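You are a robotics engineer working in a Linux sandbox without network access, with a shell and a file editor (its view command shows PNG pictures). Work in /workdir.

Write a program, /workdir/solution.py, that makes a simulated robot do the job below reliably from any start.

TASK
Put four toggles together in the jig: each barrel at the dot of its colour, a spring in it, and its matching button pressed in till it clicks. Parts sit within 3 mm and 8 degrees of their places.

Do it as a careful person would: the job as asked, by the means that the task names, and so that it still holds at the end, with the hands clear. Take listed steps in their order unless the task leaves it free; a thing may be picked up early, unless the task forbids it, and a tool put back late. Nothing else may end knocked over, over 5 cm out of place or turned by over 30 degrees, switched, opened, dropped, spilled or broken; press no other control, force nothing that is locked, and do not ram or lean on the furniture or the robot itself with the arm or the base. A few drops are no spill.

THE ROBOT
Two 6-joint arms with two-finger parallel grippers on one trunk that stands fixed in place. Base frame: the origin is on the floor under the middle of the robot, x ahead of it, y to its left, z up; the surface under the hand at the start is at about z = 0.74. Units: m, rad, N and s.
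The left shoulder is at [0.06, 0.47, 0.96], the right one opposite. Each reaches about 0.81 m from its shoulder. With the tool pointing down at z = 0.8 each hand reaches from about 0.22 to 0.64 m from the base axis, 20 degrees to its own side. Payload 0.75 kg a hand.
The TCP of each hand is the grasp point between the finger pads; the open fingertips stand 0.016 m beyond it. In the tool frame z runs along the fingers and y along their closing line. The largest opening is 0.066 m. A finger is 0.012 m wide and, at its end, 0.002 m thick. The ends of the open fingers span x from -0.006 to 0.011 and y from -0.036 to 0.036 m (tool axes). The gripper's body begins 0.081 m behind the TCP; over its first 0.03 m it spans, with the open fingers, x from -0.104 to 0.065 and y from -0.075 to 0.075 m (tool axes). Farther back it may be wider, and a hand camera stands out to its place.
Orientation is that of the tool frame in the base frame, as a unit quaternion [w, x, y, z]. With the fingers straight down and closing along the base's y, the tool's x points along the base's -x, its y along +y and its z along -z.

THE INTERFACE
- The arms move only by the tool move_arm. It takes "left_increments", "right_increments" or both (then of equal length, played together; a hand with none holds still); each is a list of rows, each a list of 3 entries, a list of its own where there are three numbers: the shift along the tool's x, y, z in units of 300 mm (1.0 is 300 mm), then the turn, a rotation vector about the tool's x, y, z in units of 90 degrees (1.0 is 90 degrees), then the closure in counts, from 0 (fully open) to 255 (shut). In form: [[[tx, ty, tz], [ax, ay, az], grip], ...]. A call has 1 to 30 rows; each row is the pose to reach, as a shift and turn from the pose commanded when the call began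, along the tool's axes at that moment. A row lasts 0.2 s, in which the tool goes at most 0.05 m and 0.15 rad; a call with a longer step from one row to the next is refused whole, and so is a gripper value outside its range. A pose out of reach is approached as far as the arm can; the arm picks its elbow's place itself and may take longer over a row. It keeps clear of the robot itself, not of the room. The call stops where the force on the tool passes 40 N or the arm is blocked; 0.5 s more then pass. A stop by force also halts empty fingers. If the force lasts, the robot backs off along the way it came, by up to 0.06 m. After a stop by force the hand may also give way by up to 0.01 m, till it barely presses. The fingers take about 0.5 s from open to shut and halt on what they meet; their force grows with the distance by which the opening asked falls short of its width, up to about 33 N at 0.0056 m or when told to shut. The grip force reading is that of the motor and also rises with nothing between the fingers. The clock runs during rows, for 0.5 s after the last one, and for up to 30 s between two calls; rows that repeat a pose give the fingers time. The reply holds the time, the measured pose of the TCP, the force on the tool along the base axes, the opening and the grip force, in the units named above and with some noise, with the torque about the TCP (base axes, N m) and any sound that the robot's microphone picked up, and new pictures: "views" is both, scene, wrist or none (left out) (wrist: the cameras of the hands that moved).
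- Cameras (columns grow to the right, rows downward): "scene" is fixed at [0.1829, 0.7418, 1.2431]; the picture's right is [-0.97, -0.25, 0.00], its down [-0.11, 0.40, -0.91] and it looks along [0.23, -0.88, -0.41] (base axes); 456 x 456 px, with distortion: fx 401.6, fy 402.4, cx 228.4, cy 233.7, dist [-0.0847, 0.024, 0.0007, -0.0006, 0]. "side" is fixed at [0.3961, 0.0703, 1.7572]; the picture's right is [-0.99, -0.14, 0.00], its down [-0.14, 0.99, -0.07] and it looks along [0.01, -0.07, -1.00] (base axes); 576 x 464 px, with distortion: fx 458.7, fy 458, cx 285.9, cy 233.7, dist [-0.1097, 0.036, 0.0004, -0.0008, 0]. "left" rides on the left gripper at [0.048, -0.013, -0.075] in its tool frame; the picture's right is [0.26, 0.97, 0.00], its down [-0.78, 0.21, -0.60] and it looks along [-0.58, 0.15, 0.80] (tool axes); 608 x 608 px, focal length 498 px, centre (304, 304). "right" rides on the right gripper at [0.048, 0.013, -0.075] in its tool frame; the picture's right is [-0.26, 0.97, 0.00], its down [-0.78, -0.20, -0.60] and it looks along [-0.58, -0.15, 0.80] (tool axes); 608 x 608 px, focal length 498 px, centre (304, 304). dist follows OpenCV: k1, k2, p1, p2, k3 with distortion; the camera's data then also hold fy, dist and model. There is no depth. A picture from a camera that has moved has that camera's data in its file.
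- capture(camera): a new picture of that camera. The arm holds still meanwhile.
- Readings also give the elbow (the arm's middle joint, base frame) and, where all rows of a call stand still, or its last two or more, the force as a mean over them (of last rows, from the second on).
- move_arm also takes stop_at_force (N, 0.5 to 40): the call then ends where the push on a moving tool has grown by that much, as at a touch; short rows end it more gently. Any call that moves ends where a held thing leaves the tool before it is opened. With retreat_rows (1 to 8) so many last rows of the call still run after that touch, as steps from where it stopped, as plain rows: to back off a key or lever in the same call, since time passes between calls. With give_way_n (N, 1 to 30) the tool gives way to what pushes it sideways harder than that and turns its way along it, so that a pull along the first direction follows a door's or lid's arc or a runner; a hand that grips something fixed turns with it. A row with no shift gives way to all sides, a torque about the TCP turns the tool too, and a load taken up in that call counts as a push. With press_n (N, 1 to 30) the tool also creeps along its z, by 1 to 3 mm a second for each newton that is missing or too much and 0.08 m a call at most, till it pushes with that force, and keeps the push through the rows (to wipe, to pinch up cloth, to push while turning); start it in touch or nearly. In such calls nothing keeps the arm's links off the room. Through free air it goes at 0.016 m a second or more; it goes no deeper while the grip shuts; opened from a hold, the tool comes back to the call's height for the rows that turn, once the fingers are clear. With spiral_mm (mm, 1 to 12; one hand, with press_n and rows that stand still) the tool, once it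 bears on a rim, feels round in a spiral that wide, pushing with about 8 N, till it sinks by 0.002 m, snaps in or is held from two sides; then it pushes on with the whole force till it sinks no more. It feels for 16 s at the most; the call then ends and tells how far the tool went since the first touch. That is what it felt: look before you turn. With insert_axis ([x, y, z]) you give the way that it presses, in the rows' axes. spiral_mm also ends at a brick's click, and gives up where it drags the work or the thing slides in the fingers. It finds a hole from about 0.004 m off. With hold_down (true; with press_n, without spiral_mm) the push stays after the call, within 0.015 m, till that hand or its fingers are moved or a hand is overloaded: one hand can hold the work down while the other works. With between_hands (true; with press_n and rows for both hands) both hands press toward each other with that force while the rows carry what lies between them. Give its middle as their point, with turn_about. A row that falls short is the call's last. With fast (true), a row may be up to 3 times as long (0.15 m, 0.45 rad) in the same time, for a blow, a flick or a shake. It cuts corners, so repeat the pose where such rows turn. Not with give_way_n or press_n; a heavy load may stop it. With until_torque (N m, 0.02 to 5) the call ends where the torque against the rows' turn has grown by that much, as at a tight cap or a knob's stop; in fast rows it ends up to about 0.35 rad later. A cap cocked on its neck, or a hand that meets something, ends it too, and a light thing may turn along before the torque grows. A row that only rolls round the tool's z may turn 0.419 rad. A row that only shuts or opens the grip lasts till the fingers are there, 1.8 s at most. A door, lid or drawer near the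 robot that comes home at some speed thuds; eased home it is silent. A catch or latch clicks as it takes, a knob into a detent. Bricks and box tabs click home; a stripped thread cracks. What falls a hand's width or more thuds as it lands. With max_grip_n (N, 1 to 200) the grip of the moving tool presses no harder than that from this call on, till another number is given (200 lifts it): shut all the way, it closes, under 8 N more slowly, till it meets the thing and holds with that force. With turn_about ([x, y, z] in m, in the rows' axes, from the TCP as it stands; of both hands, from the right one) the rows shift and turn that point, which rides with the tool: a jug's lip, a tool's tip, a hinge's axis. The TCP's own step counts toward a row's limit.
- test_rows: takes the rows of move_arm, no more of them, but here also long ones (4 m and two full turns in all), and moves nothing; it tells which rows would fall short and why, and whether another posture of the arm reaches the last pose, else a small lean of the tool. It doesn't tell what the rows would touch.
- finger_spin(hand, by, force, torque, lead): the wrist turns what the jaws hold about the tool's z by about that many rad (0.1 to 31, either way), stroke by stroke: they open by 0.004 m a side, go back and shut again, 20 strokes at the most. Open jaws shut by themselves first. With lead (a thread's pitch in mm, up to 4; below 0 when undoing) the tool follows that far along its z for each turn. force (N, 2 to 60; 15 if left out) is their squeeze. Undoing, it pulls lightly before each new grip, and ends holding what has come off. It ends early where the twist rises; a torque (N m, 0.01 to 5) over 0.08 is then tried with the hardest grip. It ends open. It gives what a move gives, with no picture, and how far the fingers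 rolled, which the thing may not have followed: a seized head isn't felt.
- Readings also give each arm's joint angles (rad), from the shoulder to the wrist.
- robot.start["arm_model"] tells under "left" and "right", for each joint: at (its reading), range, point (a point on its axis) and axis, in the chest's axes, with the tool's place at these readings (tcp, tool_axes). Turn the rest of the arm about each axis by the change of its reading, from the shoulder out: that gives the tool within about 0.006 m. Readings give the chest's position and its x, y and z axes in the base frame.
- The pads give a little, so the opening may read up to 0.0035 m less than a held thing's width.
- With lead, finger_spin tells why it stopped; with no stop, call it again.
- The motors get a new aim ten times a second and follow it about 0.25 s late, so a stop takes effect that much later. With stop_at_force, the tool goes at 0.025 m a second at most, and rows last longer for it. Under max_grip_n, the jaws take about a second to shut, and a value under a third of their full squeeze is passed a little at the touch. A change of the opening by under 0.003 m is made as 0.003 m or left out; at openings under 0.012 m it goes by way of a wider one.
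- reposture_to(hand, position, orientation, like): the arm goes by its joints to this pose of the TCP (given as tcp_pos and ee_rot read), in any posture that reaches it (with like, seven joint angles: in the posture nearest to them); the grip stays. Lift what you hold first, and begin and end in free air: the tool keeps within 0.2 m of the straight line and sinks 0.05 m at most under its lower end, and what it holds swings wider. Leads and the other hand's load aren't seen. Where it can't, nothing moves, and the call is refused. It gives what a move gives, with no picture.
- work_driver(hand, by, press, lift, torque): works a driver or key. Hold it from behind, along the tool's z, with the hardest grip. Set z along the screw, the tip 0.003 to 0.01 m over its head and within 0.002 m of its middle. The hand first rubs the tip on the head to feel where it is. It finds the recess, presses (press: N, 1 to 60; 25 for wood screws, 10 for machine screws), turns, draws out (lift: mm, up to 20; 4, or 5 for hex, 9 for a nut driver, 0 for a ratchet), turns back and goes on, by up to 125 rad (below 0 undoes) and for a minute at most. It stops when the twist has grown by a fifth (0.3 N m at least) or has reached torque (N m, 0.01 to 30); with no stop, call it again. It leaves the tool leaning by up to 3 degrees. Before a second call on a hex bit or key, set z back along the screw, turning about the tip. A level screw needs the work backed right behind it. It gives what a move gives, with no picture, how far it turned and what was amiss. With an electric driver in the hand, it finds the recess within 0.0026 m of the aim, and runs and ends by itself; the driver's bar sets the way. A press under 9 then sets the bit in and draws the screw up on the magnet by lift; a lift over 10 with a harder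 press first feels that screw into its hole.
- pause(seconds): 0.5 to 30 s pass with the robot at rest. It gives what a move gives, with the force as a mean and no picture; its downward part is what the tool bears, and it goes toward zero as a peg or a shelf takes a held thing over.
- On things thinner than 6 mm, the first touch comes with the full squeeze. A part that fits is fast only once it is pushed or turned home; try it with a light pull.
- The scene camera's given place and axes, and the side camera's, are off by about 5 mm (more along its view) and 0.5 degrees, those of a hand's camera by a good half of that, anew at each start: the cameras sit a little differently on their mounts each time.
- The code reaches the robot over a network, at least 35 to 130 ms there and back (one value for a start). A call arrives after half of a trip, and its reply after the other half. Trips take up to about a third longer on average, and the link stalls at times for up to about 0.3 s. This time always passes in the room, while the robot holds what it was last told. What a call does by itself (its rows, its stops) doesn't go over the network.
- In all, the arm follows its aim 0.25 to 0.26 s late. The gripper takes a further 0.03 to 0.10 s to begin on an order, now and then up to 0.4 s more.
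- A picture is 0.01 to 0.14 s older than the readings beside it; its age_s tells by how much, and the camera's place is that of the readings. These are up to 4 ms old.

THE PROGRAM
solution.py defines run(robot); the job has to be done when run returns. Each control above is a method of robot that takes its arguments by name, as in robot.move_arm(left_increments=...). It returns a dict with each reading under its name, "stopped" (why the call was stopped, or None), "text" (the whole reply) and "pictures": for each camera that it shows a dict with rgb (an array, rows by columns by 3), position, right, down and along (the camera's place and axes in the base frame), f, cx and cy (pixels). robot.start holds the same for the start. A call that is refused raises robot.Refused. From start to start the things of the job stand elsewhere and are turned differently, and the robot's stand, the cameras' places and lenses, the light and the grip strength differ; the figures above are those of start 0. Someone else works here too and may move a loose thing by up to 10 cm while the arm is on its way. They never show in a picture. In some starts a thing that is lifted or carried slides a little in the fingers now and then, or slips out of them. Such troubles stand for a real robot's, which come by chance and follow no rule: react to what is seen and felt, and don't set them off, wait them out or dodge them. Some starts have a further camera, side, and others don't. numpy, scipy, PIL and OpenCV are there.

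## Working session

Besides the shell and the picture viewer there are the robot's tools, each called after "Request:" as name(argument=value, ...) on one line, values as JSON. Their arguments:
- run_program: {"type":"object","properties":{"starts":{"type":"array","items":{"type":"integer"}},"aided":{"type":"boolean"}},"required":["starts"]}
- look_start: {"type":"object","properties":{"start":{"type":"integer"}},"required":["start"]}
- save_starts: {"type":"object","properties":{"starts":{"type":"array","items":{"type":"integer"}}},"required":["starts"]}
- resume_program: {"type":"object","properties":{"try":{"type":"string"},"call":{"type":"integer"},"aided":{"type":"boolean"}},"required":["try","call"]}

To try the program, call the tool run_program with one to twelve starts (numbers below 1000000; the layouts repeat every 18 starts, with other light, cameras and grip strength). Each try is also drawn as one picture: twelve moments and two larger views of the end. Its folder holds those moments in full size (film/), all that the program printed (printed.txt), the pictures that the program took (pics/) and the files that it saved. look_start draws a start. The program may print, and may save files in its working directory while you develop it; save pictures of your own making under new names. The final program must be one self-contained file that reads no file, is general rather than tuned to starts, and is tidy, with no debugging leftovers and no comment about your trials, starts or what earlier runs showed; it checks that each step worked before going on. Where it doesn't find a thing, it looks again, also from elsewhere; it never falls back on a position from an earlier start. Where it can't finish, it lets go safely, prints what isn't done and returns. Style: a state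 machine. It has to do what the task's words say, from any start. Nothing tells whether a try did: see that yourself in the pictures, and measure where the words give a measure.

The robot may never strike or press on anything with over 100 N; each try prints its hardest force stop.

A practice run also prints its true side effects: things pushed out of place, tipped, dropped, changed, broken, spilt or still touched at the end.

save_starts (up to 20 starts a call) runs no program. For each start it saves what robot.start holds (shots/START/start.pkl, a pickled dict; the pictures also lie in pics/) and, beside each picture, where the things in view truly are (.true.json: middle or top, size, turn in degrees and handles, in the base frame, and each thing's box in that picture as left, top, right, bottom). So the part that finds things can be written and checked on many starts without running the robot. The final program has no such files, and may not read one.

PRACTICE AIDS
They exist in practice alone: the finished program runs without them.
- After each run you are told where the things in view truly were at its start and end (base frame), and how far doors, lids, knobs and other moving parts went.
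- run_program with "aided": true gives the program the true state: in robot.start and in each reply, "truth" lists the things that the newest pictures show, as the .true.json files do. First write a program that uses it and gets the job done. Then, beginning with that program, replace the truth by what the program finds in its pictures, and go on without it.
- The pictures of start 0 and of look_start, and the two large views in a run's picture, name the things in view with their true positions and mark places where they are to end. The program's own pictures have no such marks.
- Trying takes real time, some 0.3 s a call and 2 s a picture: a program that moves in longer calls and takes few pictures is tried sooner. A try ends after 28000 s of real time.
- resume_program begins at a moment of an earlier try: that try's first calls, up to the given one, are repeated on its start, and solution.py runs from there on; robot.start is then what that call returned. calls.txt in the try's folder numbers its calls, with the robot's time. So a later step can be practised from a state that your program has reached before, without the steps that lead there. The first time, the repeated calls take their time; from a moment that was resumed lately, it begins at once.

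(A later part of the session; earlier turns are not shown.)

```bash
cd /workdir && cat src/40_jig.py src/50_parts.py
```

```text
# ---------------------------------------------------------------- the jig, and calibration on it

JIG_TOP = TABLE + 18 * MM
POCKET_DEPTH = 10 * MM
POCKETS = np.array([[0, (1.5 - k) * 52 * MM, 0] for k in range(4)])
DOTS = POCKETS + [-26 * MM, 0, 0.8 * MM]
DOT_RADIUS = 8.93 * MM
JIG_OUTLINE = np.array([[24, 103.8, 0], [-39.5, 103.8, 0], [-39.5, -103.8, 0], [24, -103.8, 0]]) * MM


def jig_edges():
    half = np.array([[10.33, 9.35, 0], [5.15, 14.08, 0], [-5.15, 14.08, 0], [-10.33, 9.35, 0]]) * MM
    return np.vstack([polygon(np.vstack([half, -half]) + pocket, (2, 4, 2, 6), 0.25) for pocket in POCKETS]
                     + [circle(move(*dot), DOT_RADIUS, 24) for dot in DOTS]
                     + [polygon(JIG_OUTLINE, (12, 40), 0.04)])


JIG_EDGES = jig_edges()


def dots_in(view):
    """The colour, pixel and place of each coloured patch that is about as large as a dot."""
    free, lens, dots = view.past_fingers(), place_of(view.camera), []
    for colour in COLOURS:
        for pixel, spot, size in patches(view, view.mask(colour) & free, JIG_TOP):
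            if 0.6 < size * norm(lens - spot) / (lens - spot)[2] / (np.pi * DOT_RADIUS ** 2) < 1.5:
                dots.append((colour, pixel, spot))
    return dots


def spot_jig(view):
    """The jig's pose and the colours of its dots, if the view shows all four in their row."""
    dots = dots_in(view)
    for row in itertools.product(*([dot for dot in dots if dot[0] == colour] for colour in COLOURS)):
        row = sorted(row, key=lambda dot: -dot[2][1])
        spots = np.array([dot[2] for dot in row])
        along = spots[0] - spots[3]
        jig = move(*spots.mean(0)) @ turn("z", np.arctan2(-along[0], along[1])) @ move(*-DOTS.mean(0))
        if norm(carry(jig, DOTS) - spots).max() < 10 * MM:
            order = [dot[0] for dot in row]
            if jig_in(view, jig, order) is not None:
                jig[2, 3] = JIG_TOP
                return jig, order
    return None


def jig_in(view, jig, order):
    """The empty jig's pose in a view's camera, or None."""
    expected = inverse(view.camera) @ jig
    pixels = view.pixels(expected, DOTS)
    dots = [(order.index(colour), pixel) for colour, pixel, _ in dots_in(view)]
    pairs = []
    for slot, pixel in dots:
        slip = pixel - pixels[slot]
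        near = {k: other for k, other in dots if norm(other - pixels[k] - slip) < 25}
        if norm(slip) < 130 and len(near) > len(pairs):
            pairs = list(near.items())
    if len(pairs) < 2:
        return None
    slots, seen = (np.array(column) for column in zip(*pairs))
    sigma = np.array([0.02, 0.02, 0.01, 0.05, 0.05, 0.05])

    def posed(x):
        return expected @ pose_of(x)

    x = robust_solve(lambda x: (view.pixels(posed(x), DOTS[slots]) - seen).ravel() / 2, np.zeros(6), sigma, 100)
    sight = Sight(view, np.eye(4), view.past_fingers(4))
    seen, share, count = fit_edges([sight], lambda _: JIG_EDGES, posed, sigma, (9, 7, 5, 3, 2), x)
    return seen if share > 0.6 and count > 100 else None


def pocket_error(view, free, jig, slot):
    """The small move that takes a pocket from where it is thought to be to where a view shows it."""
    edges, pocket = JIG_EDGES[norm(JIG_EDGES[:, :3] - POCKETS[slot]) < 70 * MM], jig @ move(*POCKETS[slot])
    seen, share, count = fit_edges([Sight(view, inverse(view.camera), free)], lambda _: edges,
                                   lambda x: pocket @ pose_of(x) @ move(*-POCKETS[slot]),
                                   [1 * MM] * 3 + [0.15 * DEG] * 3, (9, 6, 4, 2))
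    return seen @ inverse(jig) if share > 0.5 and count > 20 else np.eye(4)


def measure_mount(views):
    """The camera's true seat on the hand, from the edges of the open fingers that all the views share."""
    view, mount = View(views[0].arm), views[0].arm.mount
    view.rgb = np.median([other.rgb for other in views], 0).clip(25, 255)
    edges = []
    for corners in finger_corners(FULL_OPENING, [0, 22 * MM, 45 * MM]):
        edges += [segment(corners[0, 0], corners[0, 2], 24, 0.05), segment(corners[0, 0], corners[1, 0], 8, 0.12),
                  segment(corners[2, 0], corners[2, 1], 14, 0.05)]
    edges = np.vstack(edges)
    shifts = grid(*[np.arange(-9, 10) * MM] * 3)
    pixels = view.pixels(inverse(mount @ move(*shifts.T)), edges[:, :3])
    across = 4 * view.normals(inverse(mount), edges)[1]
    light = cv2.GaussianBlur(view.logs.max(2), (0, 0), 2)
    best = shifts[np.abs(sample(light, pixels + across) - sample(light, pixels - across)).clip(0, 1).sum(1).argmax()]
    seen, share, _ = fit_edges([Sight(view, np.eye(4), view.blank() + 1)], lambda _: edges,
                               lambda x: inverse(mount @ pose_of(x)), [3 * MM] * 3 + [0.3 * DEG] * 3,
                               (8, 5, 3, 2), np.r_[best, 0, 0, 0])
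    return inverse(seen) if share > 0.7 else None


def calibrate(arm, jig, sightings):
    """Sets the arm's joint offsets, base and hand so that the sightings of the jig agree. Gives the misfit."""
    joints = np.array([view.joints for view, _ in sightings])
    spread = np.r_[np.array([3, 0.6, 0.6, 3, 3, 3]) * DEG, 0.03, 0.03, 0.005, [1.5 * MM] * 3, [0.4 * DEG] * 3]

    def misses(x):
        arm.offsets, arm.base, arm.pinch = x[:6], x[6:9], PINCH @ pose_of(x[9:])
        found = arm.hand_at(joints) @ arm.mount @ np.array([seen for _, seen in sightings])
        return np.array([step_of(pose) for pose in inverse(jig) @ found]) / np.repeat([0.4 * MM, 0.2 * DEG], 3)

    x = least_squares(lambda x: np.r_[misses(x).ravel(), x / spread], np.zeros(15),
                      x_scale=spread, loss="soft_l1", f_scale=2).x
    return 0.4 * MM * np.median(norm(misses(x)[:, :3]))


def jig_between(arms, jigs):
    """The jig's pose that puts both shoulders at their places, given the jig that each arm was calibrated on."""
    left, right = (carry(inverse(jig), arm.shoulder + arm.base) for arm, jig in zip(arms, jigs))
    middle = (arms[0].shoulder + arms[1].shoulder) / 2
    return (move(*middle[:2], JIG_TOP) @ turn("z", np.arctan2(*(left - right)[:2]))
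            @ move(*-(left + right)[:2] / 2))


def calibration_postures(arm, jig, count):
    """Postures that look at the jig from well over it and differ as much as possible."""
    yaw, tilt, roll, height, along = grid(range(-20, 101, 15), range(0, 41, 10), (-15, 0, 15),
                                          (0.07, 0.11, 0.15), (-0.03, 0.03)).T
    targets = carry(jig, np.c_[0 * along - 0.01, along, 0 * along])
    hands = arm.facing(targets, height, pointing(-arm.outward * yaw * DEG, tilt * DEG) @ turn("x", roll * DEG))
    joints = arm.joints_for(hands)
    joints = joints[(arm.strain(joints) < 1) & (carry(inverse(jig) @ hands, HAND_BODY)[..., 0].max(1) < 0.06)]
    chosen = [np.median(joints, 0)]
    for _ in range(count):
        chosen.append(joints[norm(joints[:, None] - chosen).min(1).argmax()])
    return chosen[1:]


# ---------------------------------------------------------------- the parts, and finding them

class Shape:
    """Prisms with rounded corners around a part's middle: x is its long way, z its axis.

    Each prism is given in mm by half x, half y, squareness, foot and top. marks are further edges,
    each with the way it faces. A shape that is cut ends in a hole, so that its lowest rim doesn't show.
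    """

    def __init__(self, name, prisms, marks=(), cut=False):
        self.name, self.marks, self.cut = name, list(marks), cut
        self.prisms = np.array(prisms, float) * [MM, MM, 1, MM, MM]
        self.half = np.r_[self.prisms[:, :2].max(0), self.prisms[:, 4].max()]
        angle = np.arange(48) * np.pi / 24
        way = np.c_[np.cos(angle), np.sin(angle)]
        self.rims = []
        for half_x, half_y, power, foot, top in self.prisms:
            flat = way * [half_x, half_y] / (np.abs(way) ** power).sum(1, keepdims=True) ** (1 / power)
            self.rims.append(np.array([np.c_[flat, np.full(48, z)] for z in (foot, top)]))
        self.points = np.reshape(self.rims, (-1, 3))

    @functools.cache
    def without_foot(self, depth):
        """What shows of the shape when it stands that deep in a hole."""
        prisms, level = self.prisms / [MM, MM, 1, MM, MM], self.prisms[:, 3].min() + depth
        prisms[:, 3] = np.maximum(prisms[:, 3], level / MM)
        marks = [(mark[mark[:, 2] > level + MM], face) for mark, face in self.marks]
        return Shape(self.name, prisms, [mark for mark in marks if len(mark[0])], cut=True)

    def silhouette(self, view, seen, mask=None, corner=0):
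        mask = view.blank() if mask is None else mask
        for rims in self.rims:
            paint(mask, view.pixels(seen, rims.reshape(-1, 3)) - corner)
        return mask

    def edges(self, seen):
        """The edges that a camera sees of the part."""
        eye, edges = place_of(inverse(seen)), []
        for foot, top in self.rims:
            along = np.roll(foot, -1, 0) - foot
            facing = np.cross(eye - foot, along)[:, 2] > 0
            for rim, end_shows in ((foot, eye[2] < foot[0, 2]), (top, eye[2] > top[0, 2])):
                if not (self.cut and rim[0, 2] == self.prisms[:, 3].min()):
                    edges.append(np.c_[rim + along / 2, along / norm(along)[:, None]][facing | end_shows])
            edges += [segment(foot[i], top[i], int(norm(top[i] - foot[i]) / 0.002), 0.1)
                      for i in np.flatnonzero(facing != np.roll(facing, 1))]
        edges = np.vstack(edges + [mark for mark, face in self.marks if (eye - mark[0, :3]) @ face > 0.02])
        sight = eye - edges[:, :3]
        probes = edges[:, :3] + np.arange(1, 30, 2)[:, None, None] * MM * sight / norm(sight)[:, None]
        return edges[~self.holds(probes, 0.3 * MM).any(0)]

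    def holds(self, points, inset=0.0):
        inside = False
        for half_x, half_y, power, foot, top in self.prisms:
            inside = inside | (((np.abs(points[..., :2] / [half_x - inset, half_y - inset]) ** power).sum(-1) < 1)
                               & (points[..., 2] > foot + inset) & (points[..., 2] < top - inset))
        return inside

    def resting(self, way, floor):
        """The pose, over the origin, in which the shape rests on a floor when it is turned that way."""
        return move(z=floor - carry(way, self.points)[:, 2].min()) @ way


def cord_holes(half_y, z, radius):
    return [(circle(move(0, side * half_y, z) @ turn("x", np.pi / 2), radius, 16), np.array([0, side, 0]))
            for side in (-1, 1)]


MOUTH = np.array([[9.08, 6.37, 16.9], [-9.08, 6.37, 16.9], [-9.08, -6.37, 16.9], [9.08, -6.37, 16.9]]) * MM
CORD_HOLE_HEIGHT, CORD_HOLE_RADIUS = 9.25 * MM, 4.4 * MM
BARREL = Shape("barrel", [(12.88, 9.42, 3.66, -16.9, 16.9)], [(polygon(MOUTH, (8, 6)), np.array([0, 0, 1]))]
               + cord_holes(9.42 * MM, CORD_HOLE_HEIGHT, CORD_HOLE_RADIUS))
BUTTON = Shape("button", [(11.45, 7.8, 3.76, 5.8, 13.95), (8.57, 5.94, 30, -13.85, 5.8)],
               cord_holes(5.94 * MM, -2.95 * MM, 4.35 * MM))
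SPRING = Shape("spring", [(5.35, 5.35, 2, -8.5, 8.5)])
TOGGLE = Shape("toggle", [(11.45, 7.8, 3.76, 5.8, 13.95), (8.57, 5.94, 30, 0, 5.8), (12.88, 9.42, 3.66, -24.5, 0)],
               cord_holes(9.42 * MM, CORD_HOLE_HEIGHT - 17 * MM, CORD_HOLE_RADIUS), cut=True)
HOLDER_FLOOR = TABLE + 5 * MM
HOLDER_HIDES = {BARREL: 0, SPRING: 2 * MM, BUTTON: 4.5 * MM}
POCKET_HIDES = POCKET_DEPTH - 0.5 * MM


@dataclass(eq=False)
class Part:
    shape: Shape
    material: str
    pose: np.ndarray
    sunk: float = 0.0  # how much of its foot a hole hides
    score: float = 0.0
    sure: bool = True  # whether it is known which way round it lies

    def __str__(self):
        return self.shape.name if self.shape is SPRING else f"{self.material} {self.shape.name}"

    @property
    def place(self):
        return place_of(self.pose)

    @property
    def shown(self):
        return self.shape.without_foot(self.sunk) if self.sunk else self.shape

    @property
    def upright(self):
        return self.pose[2, 2] > 0.95

    def moved(self, place=None, rotation=(0, 0, 0)):
        """A copy at another place, or turned about its middle."""
        place = self.place if place is None else place
        return replace(self, pose=pose_of(np.r_[place, rotation]) @ move(*-self.place) @ self.pose)

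    def mask(self, view):
        """The pixels of a view that are of its material; the gaps between a spring's coils count too."""
        distance = norm(self.place - place_of(view.camera))
        return view.patch_mask(self.material, round(1.3 * MM * view.focal / distance) + 1 if self.shape is SPRING else 1)


def standing(shape):
    """The ways in which a part stands upright."""
    return list(turn("z", np.arange(0, 1 if shape is SPRING else 180, 15) * DEG))


def lying(shape):
    """The ways in which a part lies on its side."""
    tip = (83 if shape is BUTTON else 90) * DEG
    return [turn("z", yaw * DEG) @ turn(axis, tip) for axis in ("x" if shape is SPRING else "xy")
            for yaw in range(0, 180 if shape is SPRING else 360, 15)]


def overlap(view, shape, seen, mask, free, reach):
    """Slides a part's silhouette over a mask. Gives the best shift in pixels, and how well the two then agree."""
    pixels = view.pixels(seen, shape.points)
    band = max(3, int(np.ptp(pixels, axis=0).min() / 6))
    corner = np.floor(pixels.min(0)).astype(int) - band
    size = np.ceil(pixels.max(0)).astype(int) + band - corner
    if size.max() > 500 or (corner > mask.shape[::-1]).any() or (corner + size < 0).any():
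        return np.zeros(2), 0.0
    inner = shape.silhouette(view, seen, np.zeros(size[::-1], np.uint8), corner)
    outer = grow(inner, band)
    crop = np.float32([[1, 0, reach - corner[0]], [0, 1, reach - corner[1]]])
    mask, free = (np.float32(cv2.warpAffine(image, crop, (size + 2 * reach).tolist(), flags=cv2.INTER_NEAREST))
                  for image in (mask, free))
    both, unhidden, around = (cv2.matchTemplate(image, np.float32(kernel), cv2.TM_CCORR) for image, kernel
                              in ((mask * free, inner), (free, inner), (mask * free, outer - inner)))
    _, best, _, where = cv2.minMaxLoc(both / (0.8 * unhidden + 0.2 * inner.sum() + around + 1))
    return np.array(where, float) - reach, best


def coil():
    """Points along a spring's wire, each followed by its direction. The end turns lie closer than the others."""
    turns = np.linspace(-3.5, 3.5, 141)
    z = np.interp(turns, [-3.5, -2.42, 2.42, 3.5], [-8.1, -6.83, 6.83, 8.1])
    points = np.c_[4.95 * np.cos(2 * np.pi * turns), 4.95 * np.sin(2 * np.pi * turns), z] * MM
    along = np.gradient(points, axis=0)
    return np.c_[points, along / norm(along)[:, None]]


COIL = coil()
PHASES = turn("z", np.arange(0, 360, 24) * DEG)


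def wind(sights, poses, sunk=0.0, handicaps=0.0):
    """Of a spring's poses, the one whose coil lies best on the wire in the pictures; and that coil."""
    wire = COIL[COIL[:, 2] > sunk - SPRING.half[2]]
    points = carry(PHASES, wire[:, :3]).reshape(-1, 3)
    light = sum(sample(sight.view.ridges * sight.free, sight.view.pixels(sight.frame @ poses, points)) for sight in sights)
    light = light.reshape(len(poses), len(PHASES), -1).mean(2) / len(sights) - np.reshape(handicaps, (-1, 1))
    pose, phase = np.unravel_index(light.argmax(), light.shape)
    return poses[pose], np.c_[carry(PHASES[phase], wire[:, :3]), carry(PHASES[phase], wire[:, 3:])]


def refine(looks, part, rise=0.15 * MM, lean=0.1 * DEG):
    """Fits a part's edges in some looks (views with their free pixels). Its height and lean give as much as told."""
    sights = [Sight(view, inverse(view.camera), free, part.shape is SPRING) for view, free in looks]
    model, reaches, yaw, pose = part.shown.edges, (5, 4, 3, 2), 10 * DEG, part.pose
    if part.shape is SPRING:
        if norm(place_of(sights[0].frame @ pose)) > 0.2:
            return part
        pose, wire = wind(sights, move(*grid(*[np.arange(-3.5, 3.6, 0.5) * MM] * 2).T) @ pose, part.sunk)
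        model, reaches, yaw = lambda _: wire, (2, 2), 1e-4 if part.upright else 4 * DEG
    spot, way = move(*place_of(pose)), move(*-place_of(pose)) @ pose
    pose, share, _ = fit_edges(sights, model, lambda x: spot @ pose_of(x) @ way,
                               [5 * MM, 5 * MM, rise, lean, lean, yaw], reaches)
    agreement = np.mean([overlap(sight.view, part.shown, sight.frame @ pose, part.mask(sight.view), sight.free, 1)[1]
                         for sight in sights])
    return replace(part, pose=pose, score=(agreement + 2 * share) / 2.4 if part.shape is SPRING
                   else agreement * (0.6 + 0.4 * share))


def locate(view, free, guesses, reach, keep=1):
    """The best fit in one view of a part that rests as one of the guesses does, and within reach of it."""
    frame, slid = inverse(view.camera), []
    for part in guesses:
        for pixels in (int(reach * view.focal / norm(part.place - place_of(view.camera))), 6):
            shift, agreement = overlap(view, part.shown, frame @ part.pose, part.mask(view), free, pixels)
            part = part.moved(view.ground(view.pixels(frame, part.place) + shift, part.place[2]))
            if norm(shift) < 6:
                break
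        slid.append(replace(part, score=agreement))
    fits = [refine([(view, free)], part) for part in best_first(slid)[:keep] if part.score > 0.4]
    return best_first(fits + [replace(guesses[0], score=0.0)])[0]


def best_first(parts):
    return sorted(parts, key=lambda part: -part.score)


def slide_in_all(looks, part, reach):
    """Slides a part's silhouette in several looks, and puts the part where their lines of sight meet."""
    weights, pulls, agreements = np.eye(3) * 0.01, part.place * 0.01, []
    for view, free in looks:
        camera = view.camera
        seen = inverse(camera) @ part.pose
        shift, agreement = overlap(view, part.shown, seen, part.mask(view), free, reach)
        ray = camera[:3, :3] @ view.rays(view.pixels(seen, np.zeros(3)) + shift)
        across = (np.eye(3) - np.outer(ray, ray) / (ray @ ray)) * agreement
        weights, pulls = weights + across, pulls + across @ place_of(camera)
        agreements.append(agreement)
    return replace(part.moved(np.linalg.solve(weights, pulls)), score=np.mean(agreements))


def locate_freely(looks, part):
    """The best fit in several looks of a part that may lie, lean or stand in any way near a first guess."""
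    part = slide_in_all(looks, slide_in_all(looks, replace(part, sunk=0.0), 70), 20)
    rolls = (0,) if part.shape is SPRING else (0, 45, 90, 135)
    tips = (0, 30, 60, 90) if part.shape is SPRING else (0, 30, 60, 90, 135, 180)
    ways = [turn("z", yaw * DEG) @ turn("x", tip * DEG) @ turn("z", roll * DEG)
            for tip in tips for yaw in (range(0, 360, 24) if tip % 180 else (0, 22)) for roll in rolls]
    fits = []
    for fit in best_first(slide_in_all(looks, replace(part, pose=move(*part.place) @ way), 8) for way in ways)[:6]:
        for angle in np.array([12, 12, 6, 6, 3]) * DEG:
            fit = best_first(slide_in_all(looks, fit.moved(rotation=rotation), 4)
                             for rotation in np.vstack([np.zeros(3), np.eye(3) * angle, np.eye(3) * -angle]))[0]
        fits += [fit, replace(fit, pose=fit.pose @ turn("x", np.pi))][:2 if part.shape is BARREL else 1]
    best = best_first(refine(looks, fit, 2 * MM, 4 * DEG) for fit in fits)[0]
    return replace(best, pose=best.pose @ turn("x", np.pi)) if part.shape is SPRING and best.pose[2, 2] < 0 else best


def identify(looks, part):
    """The best fit in several looks of a part near a first guess: in any pose, or standing on or in something."""
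    free_fit, shape = locate_freely(looks, part), part.shape
    levels = [(TABLE, 0.0), (JIG_TOP, 0.0), (JIG_TOP - POCKET_DEPTH, POCKET_HIDES), (HOLDER_FLOOR, HOLDER_HIDES[shape])]
    fits = [replace(free_fit, score=free_fit.score - 0.02)]
    for floor, sunk in levels:
        guesses = [replace(part, pose=move(*free_fit.place[:2]) @ shape.resting(way, floor), sunk=sunk)
                   for way in standing(shape)]
        fits.append(refine(looks, locate(*looks[1], guesses, 10 * MM)))
    return best_first(fits)[0]


def parts_in(view, free, materials, fallen, plausible):
    """The parts of some materials that a view seems to show, at places that are plausible."""
    found = []
    for material in materials:
        shapes, least, most = ([SPRING], 50, 280) if material == "steel" else ([BARREL, BUTTON], 150, 1800)
        mask = Part(shapes[0], material, move(*view.ground(view.centre - [0, 150], TABLE))).mask(view)
        for pixel, spot, size in patches(view, mask & free, TABLE + 15 * MM):
            span = np.sqrt(size) * view.focal / norm(spot - place_of(view.camera))
            around = circle(move(*pixel), 1.1 * span + 3, 24)[:, :2]
            on_wood = sample(view.mask("wood") & free, around).sum() > 0.3 * sample(free, around).sum()
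            if least < size / MM ** 2 < most and plausible(spot, on_wood):
                fits = []
                for shape in shapes:
                    floor = TABLE if shape is BARREL else HOLDER_FLOOR
                    guesses = [Part(shape, material, shape.resting(way, floor), HOLDER_HIDES[shape])
                               for way in standing(shape)]
                    guesses += [Part(shape, material, shape.resting(way, TABLE), sure=False)
                                for way in lying(shape) if fallen]
                    guesses = [part.moved(view.ground(pixel, part.place[2])) for part in guesses]
                    fits.append(locate(view, free, guesses, 3 * MM, keep=3 if fallen else 2))
                found.append(best_first(fits)[0])
    return [part for part in found if part.score > 0.5]


def alike_near(part, others, distance):
    return [other for other in others if other.material == part.material and norm(other.place - part.place) < distance]


def merge(found):
    """Joins the sightings of the same thing. What was seen well and often scores highest."""
    merged = []
    for part in best_first(found):
        same = alike_near(part, merged, 18 * MM)
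        if not same:
            merged.append(part)
        elif same[0].shape is part.shape:
            same[0].score += 0.1 * (part.score - 0.5)
    return merged


def in_fingers(view, part, held):
    """A held part's pose in the hand, sought near the one known so far, and the share of its edges that fit.

    Between the fingers it can slide down, and swing about their closing line.
    """
    frame, shape, free = inverse(view.arm.mount), part.shape, view.past_fingers(0)
    down = -MM * view.hand[2, :3] * [1, 0, 1]
    level = turn("y", np.arctan2(-view.hand[2, 0], -view.hand[2, 2]))

    def fit(sight, model, guess, sigma, reaches):
        return fit_edges([sight], model, lambda x: level @ pose_of(x) @ inverse(level) @ guess,
                         np.multiply(sigma, np.repeat([MM, DEG], 3)), reaches)[:2]

    if shape is SPRING:
        pitch, slide, aside = grid(range(-24, 25, 4), np.arange(-2, 6, 0.5), (-0.4, 0, 0.4)).T
        guesses = move(*np.outer(down, slide)) @ move(y=aside * MM) @ turn("y", pitch * DEG) @ held
        sight = Sight(view, frame, view.blank() + 1, wire=True)
        guess, wire = wind([sight], guesses, handicaps=0.001 * np.abs(pitch).clip(0, 12) + 0.003 * np.abs(slide))
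        return fit(sight, lambda _: wire, guess, [0.15, 0.3, 0.3, 0.3, 0.3, 0.01], (2, 2))
    mask, guesses = replace(part, pose=view.hand @ held).mask(view), []
    for pitch in (0, -10, 10, -20, 20):
        guess = turn("y", pitch * DEG) @ held
        shift, agreement = overlap(view, shape, frame @ guess, mask, free, 40)
        slope = np.subtract(*view.pixels(frame, place_of(guess) + [down, 0 * down]))
        slide = np.clip(shift @ slope / (slope @ slope + 1), -8, 8)
        guesses.append((agreement - abs(pitch) * 0.002, move(*slide * down) @ guess))
    guesses.sort(key=lambda entry: -entry[0])
    return max((fit(Sight(view, frame, view.blank() + 1), shape.edges, guess, [3, 0.5, 3, 1, 5, 1], (7, 5, 3, 2))
                for _, guess in guesses[:2]), key=lambda entry: entry[1])


def into_barrel(eye):
    """Points of a seated spring that can be seen from eye through its barrel's openings (barrel's frame)."""
    points = np.vstack([circle(move(z=z * MM), 4.8 * MM, 24)[:, :3] for z in (2, 0.5, -1, -2.5, -4)])
    sight = eye - points
    probes = points + np.arange(1, 32)[:, None, None] * MM * sight / norm(sight)[:, None]
    hollow = ((np.abs(probes[..., :2]) < MOUTH[0, :2] - MM).all(-1)
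              | (np.hypot(probes[..., 0], probes[..., 2] - CORD_HOLE_HEIGHT) < CORD_HOLE_RADIUS - MM))
    return points[~(BARREL.holds(probes) & ~hollow).any(0)]


def steel_share(view, pose, points):
    """The share of colourless, shining pixels at some points of a thing."""
    spots = view.blank()
    for pixel in view.pixels(inverse(view.camera) @ pose, points):
        cv2.circle(spots, pixel.round().astype(int).tolist(), 2, 1, -1)
    logs = view.logs[(spots & view.past_fingers()) > 0]
    return ((np.ptp(logs, axis=1) < 0.55) & (logs.min(1) > np.log(45))).sum() / max(len(logs), 50)
```

```bash
cd /workdir && cat src/60_plan.py
```

```text
# ---------------------------------------------------------------- where things are, and how to move them

SEAT_HEIGHT = {BARREL: 7 * MM, SPRING: 1 * MM, BUTTON: 24 * MM}  # a seated part's middle over the jig's top
ENTRY_DEPTH = {BARREL: POCKET_DEPTH, SPRING: 31.5 * MM, BUTTON: 14 * MM}  # from touching the rim to being seated
SPRING_DROP = 23.5 * MM  # a spring is let go this far over its seat, with its lower half in the barrel
FINGER_ROOM = 14 * MM  # how much wider than a part the fingers open
CLUTTER = TABLE + 15 * MM  # flat things of no concern reach this high


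@dataclass
class Grasp:
    """The hand's pose in a part's frame, how wide the part is there, and how little the grasp is liked."""
    hand: np.ndarray
    width: float
    cost: float


def grasps_of(*holds):
    """Each hold is the fingers' closing way, their height on the part, its width and a cost; any lean goes."""
    leans = [*range(-50, 51, 5), -110, -90, -70, 70, 90, 110, -135, 135]
    return [Grasp(move(z=height * MM) @ pointing(yaw * DEG, lean * DEG), width * MM,
                  cost + min(((lean - 18) / 28) ** 2, 1.5 + abs(lean - 18) / 70))
            for yaw, height, width, cost in holds for lean in leans]


GRASPS = {BARREL: grasps_of((90, 9, 26, 0), (0, 1.5, 19.1, 0.5)),
          BUTTON: grasps_of((90, 10, 23, 0), (0, 10, 15.7, 0.5)),
          SPRING: grasps_of((0, 4.5, 10.7, 0))}
HALF_TURNS, ALL_TURNS = turn("z", np.array([0, np.pi])), turn("z", np.arange(24) * 15 * DEG)
SYMMETRIES = {BARREL: HALF_TURNS, BUTTON: HALF_TURNS, SPRING: np.vstack([ALL_TURNS, ALL_TURNS @ turn("x", np.pi)])}


@dataclass
class Step:
    """One carry: which arm takes the part at which pose, how it holds it, and where it puts it."""
    cost: float
    arm: Arm
    grasp: Grasp
    start: np.ndarray
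    goal: np.ndarray
    final: bool = False  # whether the goal is the part's place, and not a rest on the table


def cheapest(steps):
    return sorted((step for step in steps if np.isfinite(step.cost)), key=lambda step: step.cost)[:12]


def standoff(arm, hand):
    """A pose over a grasp from which the camera sees the whole part."""
    lens = place_of(arm.mount)
    return move(z=16 * MM) @ hand @ move(*lens / norm(lens) * 40 * MM)


def lookout(arm, hand):
    """A pose beside and over a place of release from which the camera sees past the held part."""
    lens = place_of(arm.mount)
    inward = np.sign(((arm.shoulder - place_of(hand)) * hand[..., :3, 1]).sum(-1))
    return move(z=10 * MM) @ hand @ move(*lens / norm(lens) * 25 * MM) @ move(y=inward * 24 * MM)


class Scene:
    """The jig, the parts that are seated in it and those that are still loose."""

    def __init__(self, jig, order):
        self.jig, self.order = jig, order
        self.card = 45 * MM
        self.loose, self.seated, self.views = [], {}, []

    def material(self, shape, slot):
        return "steel" if shape is SPRING else self.order[slot]

    def seat(self, shape, slot):
        """The pose of a part in its place. Springs and buttons go by their barrel as it stands."""
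        if shape is BARREL:
            return self.jig @ move(*POCKETS[slot]) @ move(z=SEAT_HEIGHT[BARREL]) @ turn("z", np.pi / 2)
        return self.seated[BARREL, slot].pose @ move(z=SEAT_HEIGHT[shape] - SEAT_HEIGHT[BARREL])

    def on_jig(self, spot, margin=5 * MM):
        x, y, _ = carry(inverse(self.jig), spot)
        back, side, front = JIG_OUTLINE[0, 0], JIG_OUTLINE[0, 1] + 25 * MM, JIG_OUTLINE[1, 0]
        return front - margin < x < back + margin and abs(y) < side + margin

    def free_in(self, view, part=None, own=(), dots=True):
        """The pixels in which neither the fingers, the dots nor other known parts hide a part or look like it."""
        frame, hidden = inverse(view.camera), view.blank()
        for dot in DOTS if dots else []:
            paint(hidden, view.pixels(frame @ self.jig, circle(move(*dot), DOT_RADIUS + MM, 16)[:, :3]))
        others = [other for other in self.seated.values() if other.shape is not SPRING]
        if part:
            hidden &= 1 - part.shown.silhouette(view, frame @ part.pose)
            others = [other for other in others + self.loose if other is not part and other not in own and (
                other.material == part.material or (frame @ other.pose)[2, 3] < (frame @ part.pose)[2, 3])]
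        for other in others:
            if (frame @ other.pose)[2, 3] > 0.03:
                other.shown.silhouette(view, frame @ other.pose, hidden)
        return view.past_fingers() & (1 - grow(hidden, 3))

    def find_card(self):
        """Finds how far behind the jig the bare table ends, where the instruction card stands."""
        depths = np.arange(45, 200, 5) * MM
        points = carry(self.jig, grid(depths, np.linspace(-0.1, 0.1, 21), [TABLE - JIG_TOP]))
        wood = seen = 0
        for view in self.views:
            pixels, free = view.pixels(inverse(view.camera), points), view.past_fingers()
            wood = wood + sample(view.mask("wood") & free, pixels).reshape(len(depths), -1).sum(1)
            seen = seen + sample(free, pixels).reshape(len(depths), -1).sum(1)
        self.card = depths[np.argmin(np.r_[(wood > 0.6 * seen)[:-1], False])]

    def boxes(self, without):
        """The pose and half size of everything that a hand has to keep off."""
        middle, half = JIG_OUTLINE.mean(0), np.ptp(JIG_OUTLINE, axis=0) / 2
        card = self.jig @ move(self.card, 0, TABLE - JIG_TOP) @ turn("y", 25 * DEG) @ move(0.05, 0, 0.15)
        return ([(self.jig @ move(*middle[:2], -0.02), np.r_[half[:2], 0.02]), (card, np.array([0.05, 0.25, 0.17]))]
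                + [(part.pose, part.shape.half) for part in self.loose + list(self.seated.values())
                   if part not in without])

    def room(self, hands, opening, without=(), load=None, floor=TABLE):
        """For each pose of a hand, the least gap between it or its load and anything else."""
        fingers = finger_corners(opening, np.array([0, 6, 13, 21, 30, 42, 58, 75]) * MM).reshape(-1, 3)
        low = fingers if load is None else np.vstack([fingers, load])
        points = carry(hands, np.vstack([low, HAND_BODY]))
        gaps = points[..., 2] - np.r_[np.full(len(low), floor), np.full(len(HAND_BODY), max(floor, CLUTTER))]
        for pose, half in self.boxes(without):
            beyond = np.abs(carry(inverse(pose), points)) - half
            gaps = np.minimum(gaps, np.maximum(np.maximum(beyond[..., 0], beyond[..., 1]), beyond[..., 2]))
        return gaps.min(-1)

    def hand_costs(self, arm, hands, width, without):
        """How hard it is for an arm to take or leave a part with its hand at some poses."""
        costs = np.where(hands[:, 2, 2] < -0.55, arm.strain(arm.joints_for(hands)), np.inf)
        for other in (move(z=30 * MM) @ hands, standoff(arm, hands), lookout(arm, hands)):
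            costs = costs + 0.1 * arm.strain(arm.joints_for(other))
        fine = np.isfinite(costs)
        if fine.any():
            gap = np.minimum(self.room(hands[fine], width + FINGER_ROOM, without),
                             self.room(standoff(arm, hands[fine]), width + FINGER_ROOM, without) - 4 * MM)
            wrist = place_of(hands[fine] @ move(z=-WRIST_TO_TCP))
            costs[fine] += (np.where(gap > 0.5 * MM, np.maximum(0, 1 - gap / (7 * MM)) * 2, np.inf)
                            + np.maximum(0, 0.24 - wrist[:, 0]) * 10)
        return costs

    def best_turns(self, arm, shape, grasp, poses, without):
        """For each pose of a part, the one of its like poses that is easiest with a grasp, and what that costs."""
        alike = np.array(poses)[:, None] @ SYMMETRIES[shape]
        costs = self.hand_costs(arm, alike.reshape(-1, 4, 4) @ grasp.hand, grasp.width, without)
        costs = costs.reshape(alike.shape[:2])
        if shape is SPRING:
            over_barrel = alike[..., 2, 3] > JIG_TOP + SPRING_DROP
            costs += 0.8 * np.abs(alike[..., :3, 0] @ self.jig[:3, 0]) * over_barrel
        return alike[np.arange(len(alike)), costs.argmin(1)], costs.min(1)

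    def steps(self, arms, shape, starts, goals, without):
        """Each possible carry from a start to a goal, with the numbers of the two."""
        for arm, grasp in itertools.product(arms if starts and goals else [], GRASPS[shape]):
            firsts, taking = self.best_turns(arm, shape, grasp, starts, without)
            if np.isfinite(taking).any():
                lasts, leaving = self.best_turns(arm, shape, grasp, goals, without)
                for i, j in np.argwhere(np.isfinite(taking[:, None] + leaving)):
                    yield i, j, Step(taking[i] + leaving[j] + grasp.cost, arm, grasp, firsts[i], lasts[j])

    def bare(self, spot):
        """Whether most of the views that show a spot show bare table around it."""
        around = np.vstack([circle(move(*spot), radius * MM, int(4 * radius)) for radius in np.arange(1, 30, 1.5)])
        verdicts = []
        for view in self.views:
            pixels = view.pixels(inverse(view.camera), around[:, :3])
            pixels = pixels[sample(view.past_fingers(6), pixels) > 0]
            if len(pixels) > 0.6 * len(around) and norm(spot - place_of(view.camera)) < 0.5:
                contrast = sum(norm(sample(view.logs, pixels + step) - sample(view.logs, pixels - step))
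                               for step in np.eye(2) * 1.5)
                verdicts.append(sample(view.mask("wood"), pixels).mean() > 0.96 and np.percentile(contrast, 98) < 0.25)
        return sum(verdicts) > 0.5 * len(verdicts)

    def rests(self, part, ways):
        """Poses on free spots of the table in which a part can wait for a new grasp."""
        spots = grid(np.arange(0.3, 0.53, 0.02), np.arange(-0.24, 0.21, 0.02), [TABLE])
        taken, chosen = [other.place for other in self.loose if other is not part], []
        for spot in sorted(spots, key=lambda spot: norm(spot[:2] - [0.36, 0])):
            apart = all(norm((other - spot)[:2]) > 45 * MM for other in taken + chosen)
            if len(chosen) < 4 and apart and not self.on_jig(spot, 35 * MM) and self.bare(spot):
                chosen.append(spot)
        return [move(*spot[:2]) @ part.shape.resting(way, TABLE) for spot in chosen for way in ways]

    def best_rest(self, arm, part, held, width):
        """Where an arm can leave a part, as it sits in the fingers: standing if it can, else lying."""
        for ways in (standing(part.shape), lying(part.shape)):
            rests = self.rests(part, ways)
            if rests:
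                poses, costs = self.best_turns(arm, part.shape, Grasp(inverse(held), width, 0), rests, [part])
                if np.isfinite(costs).any():
                    return poses[costs.argmin()]
        raise Interrupted("there is no place to set the part down")

    def onward_costs(self, arms, shape, rests, goal, without):
        costs = np.full(len(rests), np.inf)
        for i, _, step in self.steps(arms, shape, rests, [goal], without):
            costs[i] = min(costs[i], step.cost)
        return costs

    def routes(self, arms, part, goal, without):
        """First carries that bring a part towards its goal, best first: straight there, or to a rest on the table."""
        shape = part.shape
        direct = cheapest(replace(step, final=True) for *_, step in self.steps(arms, shape, [part.pose], [goal], without))
        yield from (step for step in direct if step.cost < 2.5)
        rests = self.rests(part, standing(shape))
        onward = self.onward_costs(arms, shape, rests, goal, without) + 1
        yield from cheapest(direct + [replace(step, cost=step.cost + onward[j])
                                      for _, j, step in self.steps(arms, shape, [part.pose], rests, without)])
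        if not part.upright:
            sides = self.rests(part, lying(shape)[::2])
            onward = self.onward_costs(arms, shape, sides, rests[0], without) if rests else []
            yield from cheapest(replace(step, cost=step.cost + onward[j])
                                for _, j, step in self.steps(arms, shape, [part.pose], sides, without))
```

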